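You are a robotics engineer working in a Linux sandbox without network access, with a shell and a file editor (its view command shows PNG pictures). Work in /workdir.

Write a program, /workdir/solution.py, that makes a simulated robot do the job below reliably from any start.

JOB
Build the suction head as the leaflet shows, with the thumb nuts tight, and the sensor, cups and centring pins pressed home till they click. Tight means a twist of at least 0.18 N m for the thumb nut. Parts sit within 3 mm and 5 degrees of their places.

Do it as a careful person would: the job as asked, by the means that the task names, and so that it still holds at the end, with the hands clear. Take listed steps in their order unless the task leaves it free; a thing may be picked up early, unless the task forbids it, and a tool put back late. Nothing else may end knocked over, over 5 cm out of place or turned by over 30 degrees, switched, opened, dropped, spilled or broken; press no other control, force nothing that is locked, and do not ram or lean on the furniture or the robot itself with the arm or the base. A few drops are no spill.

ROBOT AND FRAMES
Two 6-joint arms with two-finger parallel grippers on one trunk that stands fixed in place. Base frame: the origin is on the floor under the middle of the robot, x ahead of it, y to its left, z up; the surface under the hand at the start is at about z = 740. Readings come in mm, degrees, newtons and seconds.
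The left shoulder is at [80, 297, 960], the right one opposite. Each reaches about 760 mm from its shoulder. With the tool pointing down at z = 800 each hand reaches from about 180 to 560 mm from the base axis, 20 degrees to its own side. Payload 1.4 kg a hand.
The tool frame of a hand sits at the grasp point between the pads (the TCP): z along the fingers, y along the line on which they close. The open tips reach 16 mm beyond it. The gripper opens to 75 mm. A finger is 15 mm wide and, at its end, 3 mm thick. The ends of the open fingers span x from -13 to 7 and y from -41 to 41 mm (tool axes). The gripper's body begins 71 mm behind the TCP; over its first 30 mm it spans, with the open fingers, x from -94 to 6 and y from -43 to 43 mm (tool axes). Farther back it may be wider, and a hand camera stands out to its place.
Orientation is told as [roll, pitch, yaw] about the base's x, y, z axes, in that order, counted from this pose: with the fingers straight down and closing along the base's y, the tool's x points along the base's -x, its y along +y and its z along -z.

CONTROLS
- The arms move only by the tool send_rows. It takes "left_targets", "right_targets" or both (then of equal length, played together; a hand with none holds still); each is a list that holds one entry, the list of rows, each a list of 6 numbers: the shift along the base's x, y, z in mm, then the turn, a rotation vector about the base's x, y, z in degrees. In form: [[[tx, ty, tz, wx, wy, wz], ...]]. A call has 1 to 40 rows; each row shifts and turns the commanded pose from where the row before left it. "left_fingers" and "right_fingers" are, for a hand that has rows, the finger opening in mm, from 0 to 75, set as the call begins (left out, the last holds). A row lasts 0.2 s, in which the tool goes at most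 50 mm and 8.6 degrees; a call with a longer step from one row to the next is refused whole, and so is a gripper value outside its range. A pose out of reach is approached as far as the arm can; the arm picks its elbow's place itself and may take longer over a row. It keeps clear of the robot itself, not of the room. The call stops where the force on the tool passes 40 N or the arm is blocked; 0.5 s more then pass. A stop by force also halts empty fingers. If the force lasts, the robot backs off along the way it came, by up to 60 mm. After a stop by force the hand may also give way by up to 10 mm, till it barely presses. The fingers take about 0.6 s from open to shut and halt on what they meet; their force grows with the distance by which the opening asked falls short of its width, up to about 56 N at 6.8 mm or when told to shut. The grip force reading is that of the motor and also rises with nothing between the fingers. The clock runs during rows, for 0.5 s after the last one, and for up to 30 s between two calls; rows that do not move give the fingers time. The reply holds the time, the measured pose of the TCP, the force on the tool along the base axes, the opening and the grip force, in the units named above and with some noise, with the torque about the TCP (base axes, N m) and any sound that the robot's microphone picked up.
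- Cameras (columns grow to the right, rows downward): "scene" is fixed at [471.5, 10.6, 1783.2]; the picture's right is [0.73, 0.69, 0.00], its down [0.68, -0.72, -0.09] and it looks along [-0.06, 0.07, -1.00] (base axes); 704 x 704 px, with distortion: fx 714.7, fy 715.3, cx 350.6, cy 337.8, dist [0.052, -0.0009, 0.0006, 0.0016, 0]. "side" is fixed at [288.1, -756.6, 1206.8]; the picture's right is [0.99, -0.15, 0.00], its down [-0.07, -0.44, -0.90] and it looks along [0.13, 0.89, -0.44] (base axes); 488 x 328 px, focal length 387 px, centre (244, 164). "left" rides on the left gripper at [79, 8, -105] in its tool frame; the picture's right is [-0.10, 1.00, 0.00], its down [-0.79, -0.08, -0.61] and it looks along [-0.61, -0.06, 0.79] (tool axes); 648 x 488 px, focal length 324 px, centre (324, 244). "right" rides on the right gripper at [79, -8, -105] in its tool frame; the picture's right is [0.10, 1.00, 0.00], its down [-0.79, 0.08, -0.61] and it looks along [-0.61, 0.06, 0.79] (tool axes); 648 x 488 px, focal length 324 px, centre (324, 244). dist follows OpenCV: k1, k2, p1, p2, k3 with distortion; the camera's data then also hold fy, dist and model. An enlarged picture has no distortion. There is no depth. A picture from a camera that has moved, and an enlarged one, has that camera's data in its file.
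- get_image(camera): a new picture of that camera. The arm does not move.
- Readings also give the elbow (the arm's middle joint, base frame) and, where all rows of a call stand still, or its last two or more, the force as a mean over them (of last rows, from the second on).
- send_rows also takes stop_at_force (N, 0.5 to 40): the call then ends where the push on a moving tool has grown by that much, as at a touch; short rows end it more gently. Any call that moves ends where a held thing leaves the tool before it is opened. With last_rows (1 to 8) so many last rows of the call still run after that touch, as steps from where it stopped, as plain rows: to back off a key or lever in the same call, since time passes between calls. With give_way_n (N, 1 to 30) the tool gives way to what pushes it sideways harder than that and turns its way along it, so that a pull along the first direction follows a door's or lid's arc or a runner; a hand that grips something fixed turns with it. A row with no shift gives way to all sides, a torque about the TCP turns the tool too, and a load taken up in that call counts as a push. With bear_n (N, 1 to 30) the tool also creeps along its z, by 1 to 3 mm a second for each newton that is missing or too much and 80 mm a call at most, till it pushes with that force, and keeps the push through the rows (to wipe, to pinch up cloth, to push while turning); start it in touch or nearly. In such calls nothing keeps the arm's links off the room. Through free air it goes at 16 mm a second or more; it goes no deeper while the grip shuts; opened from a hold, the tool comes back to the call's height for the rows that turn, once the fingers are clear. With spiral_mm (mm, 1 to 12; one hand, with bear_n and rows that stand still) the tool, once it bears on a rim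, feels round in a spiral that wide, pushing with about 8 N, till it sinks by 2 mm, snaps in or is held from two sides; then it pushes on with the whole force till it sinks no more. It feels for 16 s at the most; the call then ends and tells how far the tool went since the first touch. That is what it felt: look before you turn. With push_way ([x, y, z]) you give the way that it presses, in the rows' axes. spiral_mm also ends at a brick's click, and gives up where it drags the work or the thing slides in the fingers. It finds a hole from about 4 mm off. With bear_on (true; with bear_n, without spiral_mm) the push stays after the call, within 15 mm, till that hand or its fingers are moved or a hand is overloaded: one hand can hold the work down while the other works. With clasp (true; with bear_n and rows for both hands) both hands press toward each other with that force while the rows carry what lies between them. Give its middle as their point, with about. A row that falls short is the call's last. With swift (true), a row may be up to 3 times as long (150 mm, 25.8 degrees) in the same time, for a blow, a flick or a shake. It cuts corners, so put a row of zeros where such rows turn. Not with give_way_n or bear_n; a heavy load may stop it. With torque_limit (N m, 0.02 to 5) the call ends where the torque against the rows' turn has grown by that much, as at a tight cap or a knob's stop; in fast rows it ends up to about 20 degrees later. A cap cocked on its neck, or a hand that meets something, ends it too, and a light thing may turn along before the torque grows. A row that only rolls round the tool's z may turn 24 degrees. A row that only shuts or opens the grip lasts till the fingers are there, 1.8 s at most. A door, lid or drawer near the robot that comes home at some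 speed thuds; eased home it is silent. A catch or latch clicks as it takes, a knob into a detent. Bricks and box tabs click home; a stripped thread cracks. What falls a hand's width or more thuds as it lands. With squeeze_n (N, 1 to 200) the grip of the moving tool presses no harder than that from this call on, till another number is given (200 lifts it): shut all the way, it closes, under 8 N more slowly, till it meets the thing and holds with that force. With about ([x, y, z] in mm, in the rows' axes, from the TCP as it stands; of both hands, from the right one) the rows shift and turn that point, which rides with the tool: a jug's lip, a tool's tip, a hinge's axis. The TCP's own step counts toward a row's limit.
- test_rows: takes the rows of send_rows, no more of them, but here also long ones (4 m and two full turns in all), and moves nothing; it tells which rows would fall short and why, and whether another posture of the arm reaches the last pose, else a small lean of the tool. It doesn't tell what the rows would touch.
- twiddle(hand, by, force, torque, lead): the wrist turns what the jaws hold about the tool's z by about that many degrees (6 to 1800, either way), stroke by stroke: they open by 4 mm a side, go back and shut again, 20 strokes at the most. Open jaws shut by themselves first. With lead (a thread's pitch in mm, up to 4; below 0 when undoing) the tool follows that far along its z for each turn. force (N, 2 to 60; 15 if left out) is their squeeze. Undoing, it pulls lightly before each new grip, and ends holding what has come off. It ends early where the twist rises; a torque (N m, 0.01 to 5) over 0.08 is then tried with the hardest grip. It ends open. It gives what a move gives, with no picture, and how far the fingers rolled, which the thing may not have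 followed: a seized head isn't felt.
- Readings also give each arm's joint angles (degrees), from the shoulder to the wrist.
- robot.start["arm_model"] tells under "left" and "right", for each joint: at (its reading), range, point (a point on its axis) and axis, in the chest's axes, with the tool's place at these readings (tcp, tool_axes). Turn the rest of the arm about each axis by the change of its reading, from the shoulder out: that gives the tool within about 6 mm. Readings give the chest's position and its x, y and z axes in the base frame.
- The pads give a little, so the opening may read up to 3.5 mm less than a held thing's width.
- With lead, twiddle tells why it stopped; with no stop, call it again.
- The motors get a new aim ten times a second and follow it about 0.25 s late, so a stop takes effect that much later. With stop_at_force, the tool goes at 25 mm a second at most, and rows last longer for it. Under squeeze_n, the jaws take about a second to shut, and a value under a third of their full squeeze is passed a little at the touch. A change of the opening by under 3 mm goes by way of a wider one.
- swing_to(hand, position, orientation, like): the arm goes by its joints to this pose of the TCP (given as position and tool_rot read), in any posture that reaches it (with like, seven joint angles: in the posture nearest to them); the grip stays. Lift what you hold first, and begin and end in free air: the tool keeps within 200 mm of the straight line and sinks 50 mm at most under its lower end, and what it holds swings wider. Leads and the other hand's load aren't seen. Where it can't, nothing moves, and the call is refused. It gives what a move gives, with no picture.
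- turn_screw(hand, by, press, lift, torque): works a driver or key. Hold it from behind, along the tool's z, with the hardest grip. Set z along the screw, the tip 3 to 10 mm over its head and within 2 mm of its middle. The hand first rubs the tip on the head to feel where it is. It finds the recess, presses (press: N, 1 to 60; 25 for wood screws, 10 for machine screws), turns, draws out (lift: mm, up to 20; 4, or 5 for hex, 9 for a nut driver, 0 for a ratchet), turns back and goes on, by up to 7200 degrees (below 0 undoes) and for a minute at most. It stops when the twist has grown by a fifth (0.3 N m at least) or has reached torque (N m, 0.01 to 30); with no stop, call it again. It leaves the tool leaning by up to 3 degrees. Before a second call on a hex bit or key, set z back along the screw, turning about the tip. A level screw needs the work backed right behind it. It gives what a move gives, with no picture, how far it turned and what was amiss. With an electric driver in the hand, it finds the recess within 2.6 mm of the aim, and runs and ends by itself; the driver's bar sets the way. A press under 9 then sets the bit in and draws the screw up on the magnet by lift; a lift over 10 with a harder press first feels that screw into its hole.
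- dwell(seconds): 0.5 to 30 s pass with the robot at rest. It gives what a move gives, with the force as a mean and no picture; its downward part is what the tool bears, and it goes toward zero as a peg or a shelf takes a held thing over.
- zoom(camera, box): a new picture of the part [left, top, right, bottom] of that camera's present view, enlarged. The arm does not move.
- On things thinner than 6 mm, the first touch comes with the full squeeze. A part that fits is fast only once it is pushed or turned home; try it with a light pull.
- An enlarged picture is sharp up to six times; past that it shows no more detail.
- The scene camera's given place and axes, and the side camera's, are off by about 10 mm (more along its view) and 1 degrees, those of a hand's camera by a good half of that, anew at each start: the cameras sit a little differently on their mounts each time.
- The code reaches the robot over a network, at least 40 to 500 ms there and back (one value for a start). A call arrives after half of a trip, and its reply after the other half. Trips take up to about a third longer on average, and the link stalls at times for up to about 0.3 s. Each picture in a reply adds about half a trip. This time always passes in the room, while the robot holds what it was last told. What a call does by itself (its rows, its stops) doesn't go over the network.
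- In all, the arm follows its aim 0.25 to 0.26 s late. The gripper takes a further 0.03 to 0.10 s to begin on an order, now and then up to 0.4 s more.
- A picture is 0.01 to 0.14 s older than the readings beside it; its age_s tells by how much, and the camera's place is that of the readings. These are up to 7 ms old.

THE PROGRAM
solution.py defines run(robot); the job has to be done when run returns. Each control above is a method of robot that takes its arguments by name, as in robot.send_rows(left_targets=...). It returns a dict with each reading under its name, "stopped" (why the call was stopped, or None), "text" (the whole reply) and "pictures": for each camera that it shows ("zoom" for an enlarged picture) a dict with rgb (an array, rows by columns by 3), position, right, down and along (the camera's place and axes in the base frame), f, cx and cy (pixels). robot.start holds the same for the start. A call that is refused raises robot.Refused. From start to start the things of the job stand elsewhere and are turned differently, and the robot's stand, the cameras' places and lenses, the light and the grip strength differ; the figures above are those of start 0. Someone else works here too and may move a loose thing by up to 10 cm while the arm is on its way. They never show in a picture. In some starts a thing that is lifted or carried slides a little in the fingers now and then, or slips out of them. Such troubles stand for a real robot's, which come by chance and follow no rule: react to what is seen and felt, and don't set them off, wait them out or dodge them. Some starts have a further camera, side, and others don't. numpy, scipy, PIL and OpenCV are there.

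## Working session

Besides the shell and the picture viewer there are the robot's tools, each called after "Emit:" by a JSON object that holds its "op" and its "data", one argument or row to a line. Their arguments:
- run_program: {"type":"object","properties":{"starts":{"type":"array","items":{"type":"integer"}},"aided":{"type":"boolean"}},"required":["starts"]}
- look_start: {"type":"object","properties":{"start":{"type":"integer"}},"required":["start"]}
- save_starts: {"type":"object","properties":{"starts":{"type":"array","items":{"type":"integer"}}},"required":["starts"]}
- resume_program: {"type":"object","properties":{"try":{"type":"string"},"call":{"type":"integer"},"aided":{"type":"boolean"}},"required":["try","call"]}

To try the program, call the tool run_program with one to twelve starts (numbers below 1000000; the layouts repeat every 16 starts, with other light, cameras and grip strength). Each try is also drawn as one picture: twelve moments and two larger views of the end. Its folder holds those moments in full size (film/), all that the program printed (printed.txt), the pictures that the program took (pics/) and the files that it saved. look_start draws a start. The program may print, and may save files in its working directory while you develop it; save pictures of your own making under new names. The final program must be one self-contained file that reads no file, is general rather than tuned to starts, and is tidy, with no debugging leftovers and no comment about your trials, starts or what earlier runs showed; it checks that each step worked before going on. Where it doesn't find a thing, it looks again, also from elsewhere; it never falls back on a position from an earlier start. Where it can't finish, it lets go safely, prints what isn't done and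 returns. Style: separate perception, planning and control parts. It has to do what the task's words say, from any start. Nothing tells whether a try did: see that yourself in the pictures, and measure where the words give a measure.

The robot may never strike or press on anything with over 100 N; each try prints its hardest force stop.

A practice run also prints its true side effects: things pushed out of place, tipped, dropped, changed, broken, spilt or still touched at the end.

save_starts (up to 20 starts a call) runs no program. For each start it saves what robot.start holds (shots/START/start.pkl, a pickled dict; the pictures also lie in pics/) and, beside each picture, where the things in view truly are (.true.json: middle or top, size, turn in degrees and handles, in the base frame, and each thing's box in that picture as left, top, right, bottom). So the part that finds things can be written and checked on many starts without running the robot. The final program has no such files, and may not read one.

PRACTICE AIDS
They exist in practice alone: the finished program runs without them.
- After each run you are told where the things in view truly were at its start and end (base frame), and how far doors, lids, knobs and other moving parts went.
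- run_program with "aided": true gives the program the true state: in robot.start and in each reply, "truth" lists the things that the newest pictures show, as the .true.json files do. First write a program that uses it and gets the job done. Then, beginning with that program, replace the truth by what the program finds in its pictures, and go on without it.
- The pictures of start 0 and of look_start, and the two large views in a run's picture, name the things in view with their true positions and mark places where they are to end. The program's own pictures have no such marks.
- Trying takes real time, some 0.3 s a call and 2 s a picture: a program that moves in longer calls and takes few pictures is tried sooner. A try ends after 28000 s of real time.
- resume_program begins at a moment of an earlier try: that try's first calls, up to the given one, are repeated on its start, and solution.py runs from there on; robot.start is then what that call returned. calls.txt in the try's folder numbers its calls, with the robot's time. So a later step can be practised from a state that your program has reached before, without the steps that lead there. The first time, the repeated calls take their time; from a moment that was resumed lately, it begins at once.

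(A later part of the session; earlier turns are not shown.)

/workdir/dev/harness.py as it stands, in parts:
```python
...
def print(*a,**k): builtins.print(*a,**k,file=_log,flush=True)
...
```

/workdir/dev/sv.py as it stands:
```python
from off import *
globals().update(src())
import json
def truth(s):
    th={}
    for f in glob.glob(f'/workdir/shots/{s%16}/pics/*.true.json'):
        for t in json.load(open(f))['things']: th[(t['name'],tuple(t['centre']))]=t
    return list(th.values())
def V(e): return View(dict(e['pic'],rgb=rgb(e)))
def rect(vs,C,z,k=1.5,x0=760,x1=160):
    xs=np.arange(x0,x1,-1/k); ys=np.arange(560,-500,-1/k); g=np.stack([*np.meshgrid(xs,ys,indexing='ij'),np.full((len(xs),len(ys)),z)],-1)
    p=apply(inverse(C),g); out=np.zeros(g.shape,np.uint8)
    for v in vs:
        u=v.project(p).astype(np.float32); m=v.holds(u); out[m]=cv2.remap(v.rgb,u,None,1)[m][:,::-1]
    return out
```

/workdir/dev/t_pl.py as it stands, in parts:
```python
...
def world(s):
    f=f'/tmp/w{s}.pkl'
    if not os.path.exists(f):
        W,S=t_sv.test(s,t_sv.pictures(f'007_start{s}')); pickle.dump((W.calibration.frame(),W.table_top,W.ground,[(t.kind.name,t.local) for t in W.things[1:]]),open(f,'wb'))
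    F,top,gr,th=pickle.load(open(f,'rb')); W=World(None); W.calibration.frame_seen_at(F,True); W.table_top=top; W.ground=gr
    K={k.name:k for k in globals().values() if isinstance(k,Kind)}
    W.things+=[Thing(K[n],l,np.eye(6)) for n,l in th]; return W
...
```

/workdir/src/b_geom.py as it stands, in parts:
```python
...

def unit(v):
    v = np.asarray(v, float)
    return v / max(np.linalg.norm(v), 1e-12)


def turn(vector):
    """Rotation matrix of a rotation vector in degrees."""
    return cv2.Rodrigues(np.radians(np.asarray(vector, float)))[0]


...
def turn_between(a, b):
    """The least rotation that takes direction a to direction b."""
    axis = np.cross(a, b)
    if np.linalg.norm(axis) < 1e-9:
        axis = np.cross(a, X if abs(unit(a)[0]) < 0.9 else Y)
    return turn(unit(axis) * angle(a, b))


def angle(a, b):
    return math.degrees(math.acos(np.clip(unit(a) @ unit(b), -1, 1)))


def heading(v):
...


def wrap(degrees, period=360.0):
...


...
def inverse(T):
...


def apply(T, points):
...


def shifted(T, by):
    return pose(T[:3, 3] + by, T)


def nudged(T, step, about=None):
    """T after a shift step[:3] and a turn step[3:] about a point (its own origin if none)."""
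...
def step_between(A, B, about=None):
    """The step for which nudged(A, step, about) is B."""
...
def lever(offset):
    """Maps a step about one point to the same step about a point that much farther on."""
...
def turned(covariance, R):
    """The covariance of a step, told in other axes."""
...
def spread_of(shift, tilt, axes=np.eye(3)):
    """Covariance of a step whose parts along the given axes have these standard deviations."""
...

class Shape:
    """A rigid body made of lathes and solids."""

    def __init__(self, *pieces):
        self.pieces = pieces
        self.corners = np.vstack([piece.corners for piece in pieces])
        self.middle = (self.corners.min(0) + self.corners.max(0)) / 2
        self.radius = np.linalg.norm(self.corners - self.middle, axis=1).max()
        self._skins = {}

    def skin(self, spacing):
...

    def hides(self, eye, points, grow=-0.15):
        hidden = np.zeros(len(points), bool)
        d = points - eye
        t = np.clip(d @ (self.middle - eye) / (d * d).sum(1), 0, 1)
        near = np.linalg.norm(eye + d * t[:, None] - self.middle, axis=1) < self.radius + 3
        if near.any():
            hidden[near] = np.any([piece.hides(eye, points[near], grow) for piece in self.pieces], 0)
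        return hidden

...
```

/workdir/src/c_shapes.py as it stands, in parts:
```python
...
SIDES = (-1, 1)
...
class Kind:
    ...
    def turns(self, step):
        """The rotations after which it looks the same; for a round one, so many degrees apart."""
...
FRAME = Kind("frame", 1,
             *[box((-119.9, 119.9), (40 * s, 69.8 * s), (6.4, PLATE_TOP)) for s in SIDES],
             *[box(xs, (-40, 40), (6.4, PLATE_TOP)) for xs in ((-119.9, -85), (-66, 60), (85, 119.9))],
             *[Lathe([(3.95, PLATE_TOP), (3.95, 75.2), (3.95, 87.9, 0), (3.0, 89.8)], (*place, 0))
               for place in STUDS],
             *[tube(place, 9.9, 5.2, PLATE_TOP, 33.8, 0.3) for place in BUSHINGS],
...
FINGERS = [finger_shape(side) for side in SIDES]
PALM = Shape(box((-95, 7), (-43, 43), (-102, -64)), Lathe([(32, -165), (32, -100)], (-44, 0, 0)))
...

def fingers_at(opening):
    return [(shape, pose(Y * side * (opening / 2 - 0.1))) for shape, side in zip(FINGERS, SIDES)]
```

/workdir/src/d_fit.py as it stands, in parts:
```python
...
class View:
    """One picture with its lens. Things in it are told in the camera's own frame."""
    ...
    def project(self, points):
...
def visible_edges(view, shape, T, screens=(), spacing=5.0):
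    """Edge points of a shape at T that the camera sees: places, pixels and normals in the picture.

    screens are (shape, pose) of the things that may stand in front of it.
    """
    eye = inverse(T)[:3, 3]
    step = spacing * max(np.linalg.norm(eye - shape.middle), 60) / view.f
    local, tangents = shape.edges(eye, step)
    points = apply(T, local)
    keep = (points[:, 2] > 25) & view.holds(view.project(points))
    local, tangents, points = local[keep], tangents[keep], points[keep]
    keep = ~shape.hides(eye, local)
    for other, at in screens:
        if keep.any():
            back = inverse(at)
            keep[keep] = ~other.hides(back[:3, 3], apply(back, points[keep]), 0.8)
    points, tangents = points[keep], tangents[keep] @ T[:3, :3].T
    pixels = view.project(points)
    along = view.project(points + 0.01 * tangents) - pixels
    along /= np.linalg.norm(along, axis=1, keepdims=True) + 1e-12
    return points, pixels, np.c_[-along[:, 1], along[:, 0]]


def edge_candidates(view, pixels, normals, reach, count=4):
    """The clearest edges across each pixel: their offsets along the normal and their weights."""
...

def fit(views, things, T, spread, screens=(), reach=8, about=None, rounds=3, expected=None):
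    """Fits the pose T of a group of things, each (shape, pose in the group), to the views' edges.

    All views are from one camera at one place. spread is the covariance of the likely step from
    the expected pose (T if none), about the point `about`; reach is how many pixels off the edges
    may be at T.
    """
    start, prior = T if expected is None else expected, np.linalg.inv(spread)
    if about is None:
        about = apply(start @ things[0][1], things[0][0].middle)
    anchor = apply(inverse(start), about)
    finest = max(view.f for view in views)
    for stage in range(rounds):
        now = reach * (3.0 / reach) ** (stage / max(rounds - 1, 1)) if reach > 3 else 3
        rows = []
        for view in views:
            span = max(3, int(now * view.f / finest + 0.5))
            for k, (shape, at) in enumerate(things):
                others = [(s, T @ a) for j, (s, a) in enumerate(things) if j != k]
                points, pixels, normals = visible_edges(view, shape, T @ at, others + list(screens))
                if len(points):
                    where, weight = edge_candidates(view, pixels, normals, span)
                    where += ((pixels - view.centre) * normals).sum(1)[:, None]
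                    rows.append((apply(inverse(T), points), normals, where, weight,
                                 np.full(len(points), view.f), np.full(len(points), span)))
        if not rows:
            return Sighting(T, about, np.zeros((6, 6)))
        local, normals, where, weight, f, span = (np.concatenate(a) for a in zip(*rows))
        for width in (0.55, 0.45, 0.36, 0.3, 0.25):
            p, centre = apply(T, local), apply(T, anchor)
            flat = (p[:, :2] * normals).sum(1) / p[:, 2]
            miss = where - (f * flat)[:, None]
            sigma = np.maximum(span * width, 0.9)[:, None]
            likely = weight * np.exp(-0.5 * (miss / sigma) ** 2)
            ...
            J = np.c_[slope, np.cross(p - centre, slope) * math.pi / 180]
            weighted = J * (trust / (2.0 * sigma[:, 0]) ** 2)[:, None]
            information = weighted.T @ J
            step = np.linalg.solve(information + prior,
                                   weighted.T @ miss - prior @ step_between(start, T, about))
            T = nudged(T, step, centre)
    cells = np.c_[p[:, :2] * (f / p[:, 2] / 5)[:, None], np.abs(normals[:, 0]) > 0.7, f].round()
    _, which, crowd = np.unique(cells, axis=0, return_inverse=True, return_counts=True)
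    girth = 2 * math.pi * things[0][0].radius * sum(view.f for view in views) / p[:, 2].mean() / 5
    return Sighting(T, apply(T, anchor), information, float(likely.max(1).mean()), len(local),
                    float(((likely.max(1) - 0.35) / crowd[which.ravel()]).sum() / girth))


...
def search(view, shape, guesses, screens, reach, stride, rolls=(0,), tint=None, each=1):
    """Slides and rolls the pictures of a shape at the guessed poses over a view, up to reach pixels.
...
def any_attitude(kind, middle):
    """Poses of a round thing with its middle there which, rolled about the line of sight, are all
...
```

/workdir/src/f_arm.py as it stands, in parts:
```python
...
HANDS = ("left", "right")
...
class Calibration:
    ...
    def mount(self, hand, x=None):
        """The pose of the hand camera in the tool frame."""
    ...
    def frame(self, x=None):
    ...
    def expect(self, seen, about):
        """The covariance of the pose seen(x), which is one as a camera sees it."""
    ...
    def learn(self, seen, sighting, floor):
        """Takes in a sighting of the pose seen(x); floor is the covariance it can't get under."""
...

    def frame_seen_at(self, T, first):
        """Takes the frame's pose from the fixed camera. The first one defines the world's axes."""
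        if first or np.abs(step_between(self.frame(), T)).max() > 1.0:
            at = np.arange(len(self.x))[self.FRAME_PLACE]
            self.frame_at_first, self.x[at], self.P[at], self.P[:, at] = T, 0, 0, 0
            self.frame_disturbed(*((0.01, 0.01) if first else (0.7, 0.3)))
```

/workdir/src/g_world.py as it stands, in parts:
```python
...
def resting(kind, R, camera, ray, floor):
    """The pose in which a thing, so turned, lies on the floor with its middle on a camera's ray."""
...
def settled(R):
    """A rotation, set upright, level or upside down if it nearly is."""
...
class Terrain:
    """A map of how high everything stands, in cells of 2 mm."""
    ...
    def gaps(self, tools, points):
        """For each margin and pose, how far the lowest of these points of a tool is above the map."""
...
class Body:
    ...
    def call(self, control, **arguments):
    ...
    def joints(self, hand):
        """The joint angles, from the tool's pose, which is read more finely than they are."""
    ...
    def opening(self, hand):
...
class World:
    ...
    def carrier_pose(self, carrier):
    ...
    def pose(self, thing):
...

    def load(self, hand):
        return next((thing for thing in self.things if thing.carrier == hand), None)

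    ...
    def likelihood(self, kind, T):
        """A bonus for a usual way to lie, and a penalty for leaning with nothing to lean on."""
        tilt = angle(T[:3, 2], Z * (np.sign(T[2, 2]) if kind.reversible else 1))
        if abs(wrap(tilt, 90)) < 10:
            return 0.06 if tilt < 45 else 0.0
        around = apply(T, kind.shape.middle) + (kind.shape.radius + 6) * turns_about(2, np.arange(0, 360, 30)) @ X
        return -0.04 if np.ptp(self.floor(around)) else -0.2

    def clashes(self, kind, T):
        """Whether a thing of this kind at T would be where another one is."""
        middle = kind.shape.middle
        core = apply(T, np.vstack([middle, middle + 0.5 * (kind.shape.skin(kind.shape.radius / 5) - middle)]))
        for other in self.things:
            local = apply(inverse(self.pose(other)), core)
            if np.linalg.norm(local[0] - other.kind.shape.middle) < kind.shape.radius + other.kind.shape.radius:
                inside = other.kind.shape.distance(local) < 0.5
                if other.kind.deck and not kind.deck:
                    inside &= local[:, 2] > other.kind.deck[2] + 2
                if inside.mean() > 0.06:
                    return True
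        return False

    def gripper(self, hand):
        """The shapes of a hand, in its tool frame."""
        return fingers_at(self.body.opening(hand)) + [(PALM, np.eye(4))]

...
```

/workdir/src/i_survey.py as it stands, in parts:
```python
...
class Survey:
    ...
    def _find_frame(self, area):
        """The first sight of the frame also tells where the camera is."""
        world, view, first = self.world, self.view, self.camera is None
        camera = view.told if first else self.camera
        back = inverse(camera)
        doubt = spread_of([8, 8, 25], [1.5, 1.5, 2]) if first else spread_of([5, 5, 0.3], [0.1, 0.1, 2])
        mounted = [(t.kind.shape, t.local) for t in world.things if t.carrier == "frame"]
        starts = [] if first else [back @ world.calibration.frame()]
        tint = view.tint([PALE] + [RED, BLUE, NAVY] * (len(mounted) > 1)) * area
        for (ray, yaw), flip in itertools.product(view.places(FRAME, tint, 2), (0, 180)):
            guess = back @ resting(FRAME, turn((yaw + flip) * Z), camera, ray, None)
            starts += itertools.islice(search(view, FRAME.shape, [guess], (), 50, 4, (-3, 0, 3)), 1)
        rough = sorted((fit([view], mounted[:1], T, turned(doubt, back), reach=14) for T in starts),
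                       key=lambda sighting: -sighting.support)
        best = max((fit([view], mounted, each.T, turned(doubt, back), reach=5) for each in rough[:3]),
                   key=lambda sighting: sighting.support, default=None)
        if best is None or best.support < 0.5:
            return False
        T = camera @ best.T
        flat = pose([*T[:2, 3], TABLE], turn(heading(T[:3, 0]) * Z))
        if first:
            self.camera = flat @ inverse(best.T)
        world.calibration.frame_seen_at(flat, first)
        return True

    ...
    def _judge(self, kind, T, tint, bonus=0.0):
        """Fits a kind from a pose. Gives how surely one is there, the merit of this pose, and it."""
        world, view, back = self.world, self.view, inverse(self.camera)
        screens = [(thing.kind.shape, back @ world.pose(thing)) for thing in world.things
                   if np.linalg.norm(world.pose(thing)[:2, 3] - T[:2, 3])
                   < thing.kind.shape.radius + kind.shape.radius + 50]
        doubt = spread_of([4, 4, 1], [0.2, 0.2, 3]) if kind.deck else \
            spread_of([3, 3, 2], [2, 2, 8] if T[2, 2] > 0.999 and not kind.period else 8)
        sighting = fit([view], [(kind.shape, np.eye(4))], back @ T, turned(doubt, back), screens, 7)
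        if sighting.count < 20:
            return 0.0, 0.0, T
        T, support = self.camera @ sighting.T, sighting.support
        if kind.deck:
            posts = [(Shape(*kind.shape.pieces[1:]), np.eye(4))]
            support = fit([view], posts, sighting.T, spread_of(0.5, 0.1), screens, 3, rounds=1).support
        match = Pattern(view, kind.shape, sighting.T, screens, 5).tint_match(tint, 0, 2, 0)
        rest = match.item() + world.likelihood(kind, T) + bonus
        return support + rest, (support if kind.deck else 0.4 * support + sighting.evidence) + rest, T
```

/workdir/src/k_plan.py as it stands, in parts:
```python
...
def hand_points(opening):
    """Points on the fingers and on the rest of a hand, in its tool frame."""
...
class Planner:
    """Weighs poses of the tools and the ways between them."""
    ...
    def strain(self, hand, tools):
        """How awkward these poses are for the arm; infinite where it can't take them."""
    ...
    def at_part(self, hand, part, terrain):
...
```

View /workdir/start0/pics/000_scene.png

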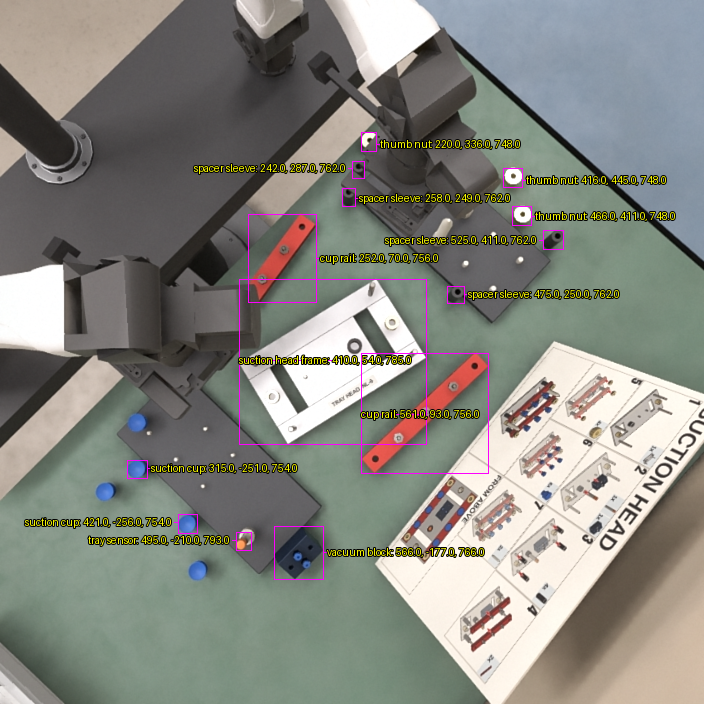

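```bash
cd /workdir/dev && ls /tmp/w*.pkl; cat > t_pl2.py <<'E'
from t_pl import *
for s in map(int,sys.argv[1:]):
    W=world(s); P=Planner(W)
    for p in W.things[1:]:
        if p.kind not in GRIPS: continue
        te=Terrain(W,[p]); T=W.pose(p)
        best=min(P.at_part(h,p,te).costs.min() for h in HANDS)
        if best<3: continue
        print(s%16,p.kind.name,T[:3,3],T[:3,2]*1,'yaw %.0f'%heading(T[:3,0]),'best',round(best,1))
        g=GRIPS[p.kind]; tools=(T[None]@p.kind.turns(15))@g.tools[:,None]
        for h in HANDS:
            fair=(tools[...,2,2]<-.2)&(abs(tools[...,2,1])<.5); st=P.strain(h,tools); ok=fair&np.isfinite(st)
            if not ok.any(): print('   ',h,'no reach'); continue
            o=np.minimum(g.widths+14,75)[:,None]+0*st; res=[]
            for op in np.unique(o[ok]):
                m=ok&(o==op); f,b=(te.gaps(tools[m],pt) for pt in hand_points(op)); k=np.argmax(np.minimum(f[0]+2,b[1]-1)); res.append((op,m.sum(),f[0,k].round(1),b[:,k].round(0),'bestbody',b[1].max().round(),'bestf',f[0].max().round()))
            print('   ',h,res)
E
python3 t_pl2.py 17 19 20 21 22 23 24 27 28 29 30 31 2>&1 | cut -c1-260
```

```text
/tmp/w17.pkl
/tmp/w19.pkl
/tmp/w20.pkl
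/tmp/w21.pkl
/tmp/w22.pkl
/tmp/w23.pkl
/tmp/w24.pkl
/tmp/w27.pkl
/tmp/w28.pkl
/tmp/w29.pkl
/tmp/w30.pkl
/tmp/w31.pkl
/workdir/dev/t_pl2.py:14: RuntimeWarning: invalid value encountered in multiply
  o=np.minimum(g.widths+14,75)[:,None]+0*st; res=[]
5 spacer sleeve [654.9 337.9 749.2] [-1.  0. -0.] yaw 86 best inf
    left [(np.float64(32.0), np.int64(68), np.float32(-2.0), array([ 39.,  39.,  39., -21.], dtype=float32), 'bestbody', np.float32(39.0), 'bestf', np.float32(1.0))]
    right no reach
6 cup rail [652.1 -65.4 740.4] [-0. -0.  1.] yaw 87 best inf
    left no reach
    right [(np.float64(27.0), np.int64(2), np.float32(17.0), array([  5.,  -6., -22., -33.], dtype=float32), 'bestbody', np.float32(-6.0), 'bestf', np.float32(17.0))]
6 vacuum block [ 702.8 -232.8  740.3] [-0. -0.  1.] yaw 77 best inf
    left no reach
    right [(np.float64(70.0), np.int64(6), np.float32(9.9), array([-11., -13., -15., -16.], dtype=float32), 'bestbody', np.float32(-13.0), 'bestf', np.float32(13.0))]
6 thumb nut [642.8 268.7 751.9] [-0.  0.  1.] yaw 33 best inf
    left [(np.float64(39.0), np.int64(141), np.float32(5.7), array([ 49.,  46., -53., -62.], dtype=float32), 'bestbody', np.float32(59.0), 'bestf', np.float32(8.0))]
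    right no reach
7 cup rail [678.7 -88.2 739.8] [-0.  0.  1.] yaw 94 best inf
    left no reach
    right [(np.float64(27.0), np.int64(2), np.float32(16.4), array([21., 21., 21.,  2.], dtype=float32), 'bestbody', np.float32(21.0), 'bestf', np.float32(16.0))]
7 thumb nut [544.2  98.9 739.7] [-0. -0.  1.] yaw 0 best inf
    left [(np.float64(39.0), np.int64(272), np.float32(-2.3), array([ 12.,   5.,  -4., -40.], dtype=float32), 'bestbody', np.float32(43.0), 'bestf', np.float32(8.0))]
    right [(np.float64(39.0), np.int64(88), np.float32(6.3), array([ -1.,  -7., -13., -13.], dtype=float32), 'bestbody', np.float32(-7.0), 'bestf', np.float32(6.0))]
7 thumb nut [719.1 217.7 744.3] [-0.5  0.   0.9] yaw 107 best inf
    left [(np.float64(39.0), np.int64(127), np.float32(-1.4), array([ 15.,   0.,   0., -21.], dtype=float32), 'bestbody', np.float32(29.0), 'bestf', np.float32(5.0))]
    right no reach
8 thumb nut [432.7 197.9 739.5] [-0. -0.  1.] yaw 0 best inf
    left [(np.float64(39.0), np.int64(409), np.float32(-5.9), array([ 37.,  37., -38., -40.], dtype=float32), 'bestbody', np.float32(37.0), 'bestf', np.float32(7.0))]
    right [(np.float64(39.0), np.int64(92), np.float32(6.0), array([ -1.,  -1.,  -9., -41.], dtype=float32), 'bestbody', np.float32(-1.0), 'bestf', np.float32(6.0))]
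11 thumb nut [470.5 164.2 740.2] [-0. -0.  1.] yaw 0 best inf
    left [(np.float64(39.0), np.int64(385), np.float32(-7.9), array([  5.,  -9., -16., -47.], dtype=float32), 'bestbody', np.float32(36.0), 'bestf', np.float32(7.0))]
    right [(np.float64(39.0), np.int64(101), np.float32(-11.2), array([-16., -31., -31., -31.], dtype=float32), 'bestbody', np.float32(-27.0), 'bestf', np.float32(-7.0))]
12 spacer sleeve [427.7 242.1 748.8] [-0. -1.  0.] yaw -1 best inf
    left [(np.float64(32.0), np.int64(256), np.float32(-2.7), array([ 11.,   0., -13., -24.], dtype=float32), 'bestbody', np.float32(8.0), 'bestf', np.float32(5.0))]
    right [(np.float64(32.0), np.int64(43), np.float32(-2.9), array([ 22.,  -3., -10., -14.], dtype=float32), 'bestbody', np.float32(-3.0), 'bestf', np.float32(1.0))]
13 spacer sleeve [680.1  -5.2 740.1] [0. 0. 1.] yaw 0 best inf
    left [(np.float64(32.0), np.int64(44), np.float32(25.6), array([-17., -17., -17., -22.], dtype=float32), 'bestbody', np.float32(-17.0), 'bestf', np.float32(26.0))]
    right [(np.float64(32.0), np.int64(44), np.float32(25.7), array([ -3.,  -6., -17., -71.], dtype=float32), 'bestbody', np.float32(-6.0), 'bestf', np.float32(26.0))]
```

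```bash
cd /workdir && cat dev/t_sv.py && python3 - <<'E'
import pickle,glob
for f in ['runs/012_start64/log.pkl','runs/011_start64/log.pkl','runs/009_start0/log.pkl','runs/010_start0/log.pkl']:
    try: L=pickle.load(open(f,'rb'))
    except Exception as e: print(f,e); continue
    for e in L:
        if 'snap' in e['r']['text']:
            print({k:v for k,v in e['r'].items() if not k.startswith(('left','right','text','chest'))}); print([l for l in e['r']['text'].split('\n') if not l.startswith(('left','right'))]); break
print(list(L[0]['r'].keys()))
E
grep -h "twiddle" runs/*/log.txt runs/*/printed.txt | head -5 | cut -c1-400
```

```text
from sv import *
import time
np.set_printoptions(precision=1,suppress=True,linewidth=200)
CROPS=[]
NAME={'tray sensor':'sensor','suction head frame':'frame'}
def test(s,pics,show=False):
    W=World(None); S=Survey(W); S.next={}; t=time.time(); ok=S.update(pics); t=time.time()-t
    tr=truth(s); F=[x for x in tr if x['name']=='suction head frame'][0]; A=pose(F['centre'][:2]+[740],turn(F['yaw']*Z))@inverse(W.calibration.frame())
    out=[]; miss=[]
    for x in tr:
        n=NAME.get(x['name'],x['name']); c=[(np.linalg.norm(apply(A@W.pose(th),th.kind.shape.middle)[:2]-x['centre'][:2]),th) for th in W.things if th.kind.name==n]
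        if n!='frame' and any(th.kind.name==n for th in W.things): out.append(min(d for d,_ in c)); miss+=[(n,x['centre'])]*int(out[-1]>6)
    print(s,ok,'%.1fs'%t,'n',len(W.things),'yaw',round(heading(A[:3,0]),1),'err',np.sort(out)[-3:],'low',sorted((float(round(th.score,2)),th.kind.name[-6:]) for th in W.things[1:])[:2],'next',{k[-6:]:float(v) for k,v in S.next.items()},
          'odd',[(th.kind.name[-4:],round(angle(th.local[:3,2],Z))) for th in W.things if angle(th.local[:3,2],Z)>6])
    im=S.view.rgb[:,:,::-1].copy(); B=inverse(S.camera)
    for th in W.things:
        for u in visible_edges(S.view,th.kind.shape,B@W.pose(th),[(o.kind.shape,B@W.pose(o)) for o in W.things if o is not th],3)[1].round().astype(int): im[u[1],u[0]]=(0,255,255)
    odd=[apply(W.pose(th),th.kind.shape.middle) for th in W.things[1:] if th.score<1.0 and not th.kind.deck or angle(th.local[:3,2],Z)>30]+[apply(inverse(A),c) for n,c in miss]
    for p in odd:
        u,v=S.view.project(apply(B,p)).astype(int); c=cv2.resize(np.pad(im,((60,60),(60,60),(0,0)))[v:v+120,u:u+120],None,fx=2,fy=2,interpolation=cv2.INTER_CUBIC); cv2.putText(c,str(s),(3,14),0,.5,(255,255,255)); CROPS.append(c)
    cv2.imwrite(f'/workdir/v/sv{s}.png',im); return W,S
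def pictures(run):
    L,P=load(run); return [dict(e['pic'],rgb=rgb(e)) for e in P if e['name']=='zoom' and e['cam']=='scene']
if __name__=='__main__':
    for s in map(int,sys.argv[1:]): W,S=test(s,pictures(f'007_start{s}'))
    montage(CROPS,'/workdir/v/a.png',8)
{'stopped': 'stopped in row 3 (left hand): it sank and bears again, or is held from two sides; the commanded pose is now the measured one', 'time_s': 112.7, 'the left tool went since the first touch': [-0.7, 0.0, -19.7], 'heard': 'snap', 'stopped in row 3 (left hand)': 'it sank and bears again, or is held from two sides; the commanded pose is now the measured one', 'truth': [{'name': 'suction head frame', 'centre': [410.0, 55.0, 785.0], 'size': [240.0, 140.0, 90.0], 'yaw': 76.0, 'tilt': 0, 'foot_top_z': [740.0, 830.0]}, {'name': 'vacuum block', 'centre': [566.0, -177.0, 766.0], 'size': [56.0, 36.0, 41.0], 'yaw': 88.0, 'tilt': 23, 'foot_top_z': [740.0, 792.0]}, {'name': 'spacer sleeve', 'centre': [525.0, 411.0, 762.0], 'size': [18.0, 18.0, 45.0], 'yaw': -169.0, 'tilt': 0, 'foot_top_z': [740.0, 785.0]}, {'name': 'spacer sleeve', 'centre': [258.0, 249.0, 762.0], 'size': [18.0, 18.0, 45.0], 'yaw': 111.0, 'tilt': 0, 'foot_top_z': [740.0, 785.0]}, {'name': 'spacer sleeve', 'centre': [475.0, 250.0, 762.0], 'size': [18.0, 18.0, 45.0], 'yaw': 10.0, 'tilt': 0, 'foot_top_z': [740.0, 785.0]}, {'name': 'spacer sleeve', 'centre': [242.0, 287.0, 762.0], 'size': [18.0, 18.0, 45.0], 'yaw': -161.0, 'tilt': 0, 'foot_top_z': [740.0, 785.0]}, {'name': 'cup rail', 'centre': [252.0, 70.0, 756.0], 'size': [230.0, 28.0, 33.0], 'yaw': -82.0, 'tilt': 0, 'foot_top_z': [740.0, 773.0]}, {'name': 'cup rail', 'centre': [561.0, 93.0, 756.0], 'size': [230.0, 28.0, 33.0], 'yaw': 86.0, 'tilt': 0, 'foot_top_z': [740.0, 773.0]}, {'name': 'tray sensor',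 'centre': [495.0, -210.0, 793.0], 'size': [12.0, 12.0, 82.0], 'yaw': 90.0, 'tilt': 0, 'foot_top_z': [752.0, 834.0]}, {'name': 'thumb nut', 'centre': [416.0, 445.0, 748.0], 'size': [26.0, 26.0, 17.0], 'yaw': -91.0, 'tilt': 0, 'foot_top_z': [740.0, 757.0]}, {'name': 'thumb nut', 'centre': [350.0, 358.0, 760.0], 'size': [26.0, 26.0, 17.0], 'yaw': 170.0, 'tilt': 0, 'foot_top_z': [752.0, 769.0]}, {'name': 'thumb nut', 'centre': [220.0, 336.0, 748.0], 'size': [26.0, 26.0, 17.0], 'yaw': -50.0, 'tilt': 0, 'foot_top_z': [740.0, 757.0]}, {'name': 'thumb nut', 'centre': [466.0, 411.0, 748.0], 'size': [26.0, 26.0, 17.0], 'yaw': -88.0, 'tilt': 0, 'foot_top_z': [740.0, 757.0]}, {'name': 'suction cup', 'centre': [421.0, -256.0, 754.0], 'size': [24.0, 24.0, 28.0], 'yaw': -15.0, 'tilt': 0, 'foot_top_z': [740.0, 768.0]}, {'name': 'suction cup', 'centre': [315.0, -251.0, 754.0], 'size': [24.0, 24.0, 28.0], 'yaw': 164.0, 'tilt': 0, 'foot_top_z': [740.0, 768.0]}, {'name': 'suction cup', 'centre': [259.0, -98.0, 754.0], 'size': [24.0, 24.0, 28.0], 'yaw': 109.0, 'tilt': 0, 'foot_top_z': [740.0, 768.0]}]}
['time_s: 112.7', 'the left tool went since the first touch: [-0.7, 0.0, -19.7]', 'chest position: [-0.1, 0.3, 960.1]', 'chest axes: [[1.0, 0.0, 0.0], [0.0, 1.0, 0.0], [0.0, 0.0, 1.0]]', 'heard: snap', 'stopped in row 3 (left hand): it sank and bears again, or is held from two sides; the commanded pose is now the measured one']
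{'stopped': 'stopped in row 3 (right hand): it sank and bears again, or is held from two sides; the commanded pose is now the measured one', 'time_s': 43.5, 'the right tool went since the first touch': [0.0, -0.3, -0.9], 'heard': 'snap', 'stopped in row 3 (right hand)': 'it sank and bears again, or is held from two sides; the commanded pose is now the measured one', 'truth': [{'name': 'suction head frame', 'centre': [410.0, 55.0, 785.0], 'size': [240.0, 140.0, 90.0], 'yaw': 75.0, 'tilt': 0, 'foot_top_z': [740.0, 830.0]}, {'name': 'vacuum block', 'centre': [566.0, -177.0, 766.0], 'size': [56.0, 36.0, 41.0], 'yaw': 88.0, 'tilt': 23, 'foot_top_z': [740.0, 792.0]}, {'name': 'spacer sleeve', 'centre': [525.0, 411.0, 762.0], 'size': [18.0, 18.0, 45.0], 'yaw': -169.0, 'tilt': 0, 'foot_top_z': [740.0, 785.0]}, {'name': 'spacer sleeve', 'centre': [258.0, 249.0, 762.0], 'size': [18.0, 18.0, 45.0], 'yaw': 111.0, 'tilt': 0, 'foot_top_z': [740.0, 785.0]}, {'name': 'spacer sleeve', 'centre': [475.0, 250.0, 762.0], 'size': [18.0, 18.0, 45.0], 'yaw': 10.0, 'tilt': 0, 'foot_top_z': [740.0, 785.0]}, {'name': 'spacer sleeve', 'centre': [242.0, 287.0, 762.0], 'size': [18.0, 18.0, 45.0], 'yaw': -161.0, 'tilt': 0, 'foot_top_z': [740.0, 785.0]}, {'name': 'cup rail', 'centre': [252.0, 70.0, 756.0], 'size': [230.0, 28.0, 33.0], 'yaw': -82.0, 'tilt': 0, 'foot_top_z': [740.0, 773.0]}, {'name': 'cup rail', 'centre': [561.0, 93.0, 756.0], 'size': [230.0, 28.0, 33.0], 'yaw': 86.0, 'tilt': 0, 'foot_top_z': [740.0, 773.0]}, {'name': 'tray sensor', 'centre': [420.0, 92.0, 795.0], 'size': [12.0, 12.0, 82.0], 'yaw': 125.0, 'tilt': 1, 'foot_top_z': [754.0, 836.0]}, {'name': 'thumb nut', 'centre': [416.0, 445.0, 748.0], 'size': [26.0, 26.0, 17.0], 'yaw': -91.0, 'tilt': 0, 'foot_top_z': [740.0, 757.0]}, {'name':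 'thumb nut', 'centre': [350.0, 358.0, 760.0], 'size': [26.0, 26.0, 17.0], 'yaw': 170.0, 'tilt': 0, 'foot_top_z': [752.0, 769.0]}, {'name': 'thumb nut', 'centre': [220.0, 336.0, 748.0], 'size': [26.0, 26.0, 17.0], 'yaw': -50.0, 'tilt': 0, 'foot_top_z': [740.0, 757.0]}, {'name': 'thumb nut', 'centre': [466.0, 411.0, 748.0], 'size': [26.0, 26.0, 17.0], 'yaw': -88.0, 'tilt': 0, 'foot_top_z': [740.0, 757.0]}, {'name': 'suction cup', 'centre': [421.0, -256.0, 754.0], 'size': [24.0, 24.0, 28.0], 'yaw': -15.0, 'tilt': 0, 'foot_top_z': [740.0, 768.0]}, {'name': 'suction cup', 'centre': [315.0, -251.0, 754.0], 'size': [24.0, 24.0, 28.0], 'yaw': 164.0, 'tilt': 0, 'foot_top_z': [740.0, 768.0]}, {'name': 'suction cup', 'centre': [259.0, -98.0, 754.0], 'size': [24.0, 24.0, 28.0], 'yaw': 109.0, 'tilt': 0, 'foot_top_z': [740.0, 768.0]}]}
['time_s: 43.5', 'the right tool went since the first touch: [0.0, -0.3, -0.9]', 'chest position: [0.0, 0.0, 959.8]', 'chest axes: [[1.0, 0.0, 0.0], [0.0, 1.0, 0.0], [0.0, 0.0, 1.0]]', 'heard: snap', 'stopped in row 3 (right hand): it sank and bears again, or is held from two sides; the commanded pose is now the measured one']
['stopped', 'text', 'time_s', 'left_position', 'left_tool_rot', 'left_wrist_force', 'left_ft_torque', 'left_opening', 'left_grip_force', 'left_joint angles', 'left_elbow', 'right_position', 'right_tool_rot', 'right_wrist_force', 'right_ft_torque', 'right_opening', 'right_grip_force', 'right_joint angles', 'right_elbow', 'chest position', 'chest axes', 'truth']
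  #35 twiddle t=73.0 fingers rolled: 90.0 | strokes: 2 | stopped: the grip shut on nothing
  #38 twiddle t=95.5 fingers rolled: 3.0 | strokes: 3 | stopped: the arm has no room for the strokes
  #41 twiddle t=123.7 fingers rolled: 3.0 | strokes: 3 | stopped: the arm has no room for the strokes
```

```bash
cd /workdir && cp -r src /tmp/src_bak1 && python3 - <<'E'
import re
def sub(f,a,b,n=1):
    s=open(f).read(); assert s.count(a)>=1,(f,a); assert n==0 or s.count(a)==n,(f,a,s.count(a)); open(f,'w').write(s.replace(a,b))
f='src/b_geom.py'
sub(f,'''class Shape:
    """A rigid body made of lathes and solids."""
''','''class Placed:
    """A shape at some pose, as a piece of a larger one."""

    drawn = True

    def __init__(self, shape, T):
        self.shape, self.T, self.back = shape, T, inverse(T)
        self.corners = apply(T, shape.corners)

    def edges(self, eye, spacing):
        points, tangents = self.shape.edges(apply(self.back, eye), spacing)
        return apply(self.T, points), tangents @ self.back[:3, :3]

    def hides(self, eye, points, grow):
        return self.shape.hides(apply(self.back, eye), apply(self.back, points), grow)

    def distance(self, points):
        return self.shape.distance(apply(self.back, points))


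class Shape:
    """A rigid body made of pieces."""
''')
sub(f,'''    def hides(self, eye, points, grow=-0.15):
        hidden''','''    def hides(self, eye, points, grow=-0.15):
        hidden''')
sub(f,'''def unit(v):''','''def unit(v):''')
sub('src/c_shapes.py','''def fingers_at(opening):
    return [(shape, pose(Y * side * (opening / 2 - 0.1))) for shape, side in zip(FINGERS, SIDES)]
''','''def fingers_at(opening):
    return Shape(*[Placed(finger, pose(Y * side * (opening / 2 - 0.1))) for finger, side in zip(FINGERS, SIDES)])
''')
f='src/d_fit.py'
sub(f,'''    screens are (shape, pose) of the things that may stand in front of it.
''','''    screens are the placed shapes that may stand in front of it.
''')
sub(f,'''    for other, at in screens:
        if keep.any():
            back = inverse(at)
            keep[keep] = ~other.hides(back[:3, 3], apply(back, points[keep]), 0.8)
''','''    for screen in screens:
        if keep.any():
            keep[keep] = ~screen.hides(np.zeros(3), points[keep], 0.8)
''')
sub(f,'''def fit(views, things, T, spread, screens=(), reach=8, about=None, rounds=3, expected=None):
    """Fits the pose T of a group of things, each (shape, pose in the group), to the views' edges.
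''','''def fit(views, shape, T, spread, screens=(), reach=8, about=None, rounds=3, expected=None):
    """Fits the pose T of a shape to the views' edges.
''')
sub(f,"about = apply(start @ things[0][1], things[0][0].middle)","about = apply(start, shape.middle)")
sub(f,'''            for k, (shape, at) in enumerate(things):
                others = [(s, T @ a) for j, (s, a) in enumerate(things) if j != k]
                points, pixels, normals = visible_edges(view, shape, T @ at, others + list(screens))
                if len(points):
                    where, weight = edge_candidates(view, pixels, normals, span)
                    where += ((pixels - view.centre) * normals).sum(1)[:, None]
                    rows.append((apply(inverse(T), points), normals, where, weight,
                                 np.full(len(points), view.f), np.full(len(points), span)))
''','''            points, pixels, normals = visible_edges(view, shape, T, screens)
            if len(points):
                where, weight = edge_candidates(view, pixels, normals, span)
                where += ((pixels - view.centre) * normals).sum(1)[:, None]
                rows.append((apply(inverse(T), points), normals, where, weight,
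                             np.full(len(points), view.f), np.full(len(points), span)))
''')
sub(f,"things[0][0].radius","shape.radius")
f='src/i_survey.py'
sub(f,'''        mounted = [(t.kind.shape, t.local) for t in world.things if t.carrier == "frame"]
''','''        assembly = world.assembly()
''')
sub(f,"(len(mounted) > 1)","(len(assembly.pieces) > 1)")
sub(f,"fit([view], mounted[:1], T,","fit([view], FRAME.shape, T,")
sub(f,"fit([view], mounted, each.T","fit([view], assembly, each.T")
sub(f,"screens = [(thing.kind.shape, back @ world.pose(thing)) for thing in world.things","screens = [Placed(thing.kind.shape, back @ world.pose(thing)) for thing in world.things")
sub(f,"fit([view], [(kind.shape, np.eye(4))], back","fit([view], kind.shape, back")
sub(f,"posts = [(Shape(*kind.shape.pieces[1:]), np.eye(4))]","posts = Shape(*kind.shape.pieces[1:])")
f='src/g_world.py'
s=open(f).read(); i=s.index('    def gripper(self, hand):')
s=s[:i]+'''    def assembly(self, but=()):
        """The shape of the frame with all that is on it."""
        return Shape(*[Placed(thing.kind.shape, thing.local) for thing in self.things
                       if thing.carrier == "frame" and thing not in but])

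    def screens(self, camera, but=()):
        """All that may hide something from a camera, placed in the camera's frame."""
        carriers = {name: inverse(camera) @ self.carrier_pose(name) for name in (*HANDS, "frame", "table")}
        found = [Placed(t.kind.shape, carriers[t.carrier] @ t.local) for t in self.things if t not in but]
        return found + [Placed(shape, carriers[hand]) for hand in HANDS
                        for shape in (fingers_at(self.body.opening(hand)), PALM)]
'''
open(f,'w').write(s)
sub('dev/t_sv.py',"[(o.kind.shape,B@W.pose(o)) for o","[Placed(o.kind.shape,B@W.pose(o)) for o")
sub('src/f_arm.py','''** 2


    def frame_seen_at''','''** 2

    def frame_seen_at''')
E
cd dev && python3 t_sv.py 23 31 | cut -c1-250
```

```text
23 True 10.9s n 23 yaw 0.7 err [1.4 3.4 4.1] low [(0.9, 'mb nut'), (1.05, 'r tray')] next {'r tray': 0.57, 'mb nut': 0.85, 'sleeve': 0.6} odd [('lock', 13), (' cup', 180), (' nut', 31), ('eeve', 87)]
31 True 9.2s n 23 yaw 0.4 err [2.6 3.  6.7] low [(0.94, 'n tray'), (1.07, ' block')] next {'r tray': 0.63, 'sleeve': 0.88} odd [('rail', 7), ('lock', 14), (' cup', 83), (' nut', 36)]
```

```bash
cd /workdir && cat > src/h_eyes.py <<'E'
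# ======================================================================================
# Perception: looking with the hand cameras
# ======================================================================================

class Eye:
    """The camera on one hand."""

    SEEN = 0.45

    def __init__(self, world, hand):
        self.world, self.hand, self.calibration = world, hand, world.calibration
        self.views = []

    def camera(self, x=None):
        return self.calibration.camera(self.hand, self.world.body.joints(self.hand), x)

    def look(self, closely_at=None, radius=30.0):
        """Takes a picture, and an enlarged one of a ball round a point if one is given."""
        body = self.world.body
        self.views = [View(body.call("get_image", camera=self.hand)["pictures"][self.hand])]
        if closely_at is not None:
            view, point = self.views[0], apply(inverse(self.camera()), closely_at)
            times = min(view.size[1] / 2 / (view.f * radius / max(point[2], 50)), 4)
            half = view.size / times / 2
            middle = np.clip(view.project(point), half, view.size - half)
            if times > 1.5:
                part = [int(v) for v in np.r_[middle - half, middle + half]]
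                self.views.append(View(body.call("zoom", camera=self.hand, box=part)["pictures"]["zoom"]))

    def _reach(self, shape, T, doubt, about):
        """How many pixels from its pose T a shape may show."""
        points = apply(T, shape.corners[::len(shape.corners) // 8])
        slips = [np.sqrt(np.trace((lever(p - about) @ doubt @ lever(p - about).T)[:3, :3])) / max(p[2], 80)
                 for p in points]
        return float(np.clip(2.2 * self.views[0].f * np.median(slips), 4, 70))

    def _sharpen(self, shape, rough, doubt, screens, expected):
        """Carries a fit on in the enlarged picture, if there is one."""
        if len(self.views) == 1:
            return rough
        reach = int(2.5 * self.views[1].f / self.views[0].f)
        return fit(self.views, shape, rough.T, doubt, screens, reach, apply(expected @ inverse(rough.T), rough.about),
                   expected=expected)

    def _best_fit(self, shape, T, doubt, screens, about, others=()):
        """Fits a shape from T and some other poses, searching as widely as the doubt asks for."""
        wide, reach, starts = self.views[0], self._reach(shape, T, doubt, about), [T]
        if reach > 7 or others:
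            rolls, stride = ((-6, -3, 0, 3, 6), 4) if reach > 30 else ((0,), 2)
            starts += itertools.islice(search(wide, shape, [T, *others], screens, reach, stride, rolls),
                                       3 if reach > 30 or others else 1)
        rough = max((fit([wide], shape, start, doubt, screens, 9 if reach > 30 else 6, about, expected=T)
                     for start in starts), key=lambda sighting: sighting.support)
        return self._sharpen(shape, rough, doubt, screens, T)

    def learn_mount(self):
        """Finds the camera's place on the hand from the fingers' outlines."""
        def seen(x):
            return inverse(self.calibration.mount(self.hand, x))

        T = seen(self.calibration.x)
        about, fingers = T[:3, 3], fingers_at(self.world.body.opening(self.hand))
        doubt = self.calibration.expect(seen, about)
        found = max((fit(self.views, fingers, shifted(T, (dx, dy, 0)), doubt, (), 9, about, expected=T)
                     for dx in (-8, -3, 3, 8) for dy in (-8, -3, 3, 8)), key=lambda s: s.support)
        print('  mount', round(found.support, 2), step_between(T, found.T))  # DEV
        if found.support > 0.5:
            self.calibration.learn(seen, found, spread_of(0.1, 0.2))
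        return found.support > 0.5

    def learn_from_frame(self, but=()):
        """Corrects the calibration by the frame and what is on it. Tells whether that was seen."""
        def seen(x):
            return inverse(self.camera(x)) @ self.calibration.frame(x)

        world, T = self.world, seen(self.calibration.x)
        screens = world.screens(self.camera(), [t for t in world.things if t.carrier == "frame" and t not in but])
        found = self._best_fit(world.assembly(but), T, self.calibration.expect(seen, T[:3, 3]), screens, T[:3, 3])
        good = found.support > self.SEEN and found.count > 60
        before = world.carrier_pose(self.hand)  # DEV
        if good:
            self.calibration.learn(seen, found, spread_of(0.1, 0.04))
        print('  frame', round(found.support, 2), found.count, 'tool', step_between(before, world.carrier_pose(self.hand)), 'place', self.calibration.x[6:9])  # DEV
        return good

    def sight(self, thing, slack, others=()):
        """Corrects the pose of a thing that is in a hand or on the frame. Tells whether it was seen.

        slack is the covariance of what may have happened to it, and others are more poses to try.
        """
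        shape, to_camera = thing.kind.shape, inverse(self.camera()) @ self.world.carrier_pose(thing.carrier)
        T, doubt = to_camera @ thing.local, turned(thing.doubt + slack, to_camera)
        about, screens = apply(T, shape.middle), self.world.screens(self.camera(), [thing])
        found = self._best_fit(shape, T, 2 * doubt, screens, about, [to_camera @ each for each in others])
        good = found.support > self.SEEN and found.count > 20
        before = thing.local  # DEV
        if good:
            noise = np.linalg.inv(found.information + 1e-6 * np.eye(6)) \
                + spread_of([0.05, 0.05, 0.8], 0.2, turn_between(Z, about))
            gain = doubt @ np.linalg.inv(doubt + noise)
            thing.local = inverse(to_camera) @ nudged(T, gain @ step_between(T, found.T, about), about)
            thing.doubt = turned(doubt - gain @ doubt, inverse(to_camera))
        print('  sight', thing.kind.name, round(found.support, 2), found.count, step_between(before, thing.local, apply(before, shape.middle)), 'along %.1f' % (step_between(T, found.T, about)[:3] @ unit(about)), 'sd', np.sqrt(np.diag(thing.doubt)))  # DEV
        return good

    def find(self, thing):
        """Finds a loose thing near where it was last seen, however it lies. Tells whether it did."""
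        world, kind, wide, camera = self.world, thing.kind, self.views[0], self.camera()
        back, screens = inverse(camera), world.screens(camera, [thing])
        T, middle = back @ thing.local, apply(back @ thing.local, kind.shape.middle)
        reach = 16 * wide.f / middle[2]
        rolls = np.arange(-2, 3) * math.degrees(4 / kind.shape.radius) if kind.period else (0,)
        starts = list(itertools.islice(search(wide, kind.shape, [T], screens, reach, 2, rolls, each=2), 2))
        if kind.period:
            level = turn(heading(thing.local[:3, 0]) * Z)
            guesses = [back @ resting(kind, level @ tilt, camera, middle, world.floor) for tilt in kind.tilts]
        else:
            guesses, rolls = any_attitude(kind, middle)
        starts += itertools.islice(search(wide, kind.shape, guesses, (), reach, 2, rolls), 5)
        trials = []
        for start in starts:
            lying = resting(kind, settled(camera @ start), camera, apply(start, kind.shape.middle), world.floor)
            doubt = turned(spread_of([4, 4, 2.5], [2, 2, 8] if abs(lying[2, 2]) > 0.999 and not kind.period else 8), back)
            found = fit([wide], kind.shape, back @ lying, doubt, screens, 6)
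            merit = 0.4 * found.support + found.evidence + world.likelihood(kind, camera @ found.T)
            trials.append((merit - world.clashes(kind, camera @ found.T, [thing]), found, doubt, back @ lying))
        merit, found, doubt, lying = max(trials, key=lambda trial: trial[0])
        found = self._sharpen(kind.shape, found, doubt, screens, lying)
        good = merit > 0 and found.support > self.SEEN and found.count > 20
        print('  find', kind.name, round(found.support, 2), found.count, [(round(t[0], 2), round(angle((camera @ t[1].T)[:3, 2], Z))) for t in trials], 'was', round(angle(thing.local[:3, 2], Z)), 'off', apply(camera, found.about) - apply(camera, middle))  # DEV
        if good:
            self._learn_from_lying(thing, found)
            thing.local, thing.doubt = self.camera() @ found.T, spread_of(1.0, 2.0)
        return good

    def _learn_from_lying(self, thing, found):
        """Corrects the calibration by a thing that lies at a known height, near a known place."""
        kind, camera = thing.kind, self.camera()
        lying = resting(kind, settled(camera @ found.T), camera, found.about, self.world.floor)
        apart = (apply(thing.local, kind.shape.middle) - apply(lying, kind.shape.middle)) * (1, 1, 0)
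        flat = abs(wrap(angle(lying[:3, 2], Z), 90)) < 0.1 and angle(lying[:3, 2], (camera @ found.T)[:3, 2]) < 4
        sideways = max(3.0, np.linalg.norm(apart))
        floor = spread_of([sideways, sideways, 0.5 if flat else 5], 60) + turned(
            spread_of([0, 0, 1], 0), turn_between(Z, camera[:3, :3] @ found.about))
        before = self.world.carrier_pose(self.hand)  # DEV
        self.calibration.learn(lambda x: inverse(self.camera(x)) @ shifted(lying, apart), found,
                               turned(floor, inverse(camera)))
        print('  learnt', step_between(before, self.world.carrier_pose(self.hand)), 'rest', apply(self.camera(), found.about)[2].round(1), apply(lying, kind.shape.middle)[2].round(1))  # DEV
E
python3 - <<'E'
def sub(f,a,b,n=1):
    s=open(f).read(); assert s.count(a)>=1,(f,a); assert n==0 or s.count(a)==n,(f,a,s.count(a)); open(f,'w').write(s.replace(a,b))
f='/workdir/src/g_world.py'
sub(f,'''    def clashes(self, kind, T):''','''    def clashes(self, kind, T, but=()):''')
sub(f,'''        for other in self.things:
            local = apply(inverse(self.pose(other)), core)''','''        for other in (thing for thing in self.things if thing not in but):
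            local = apply(inverse(self.pose(other)), core)''')
sub(f,'''    def load(self, hand):''','''    def touches(self, thing, point, height):
        """Notes that a point of a thing has met something at a known height."""
        carrier, middle, at = self.carrier_pose(thing.carrier), *apply(thing.local, [thing.kind.shape.middle, point])
        slope = carrier[2, :3] @ lever(at - middle)[:3]
        gain = thing.doubt @ slope / (slope @ thing.doubt @ slope + 0.3 ** 2)
        thing.local = nudged(thing.local, gain * (height - apply(carrier, at)[2]), middle)
        thing.doubt = thing.doubt - np.outer(gain, slope @ thing.doubt)

    def load(self, hand):''')
E
```

```text
(no output)
```

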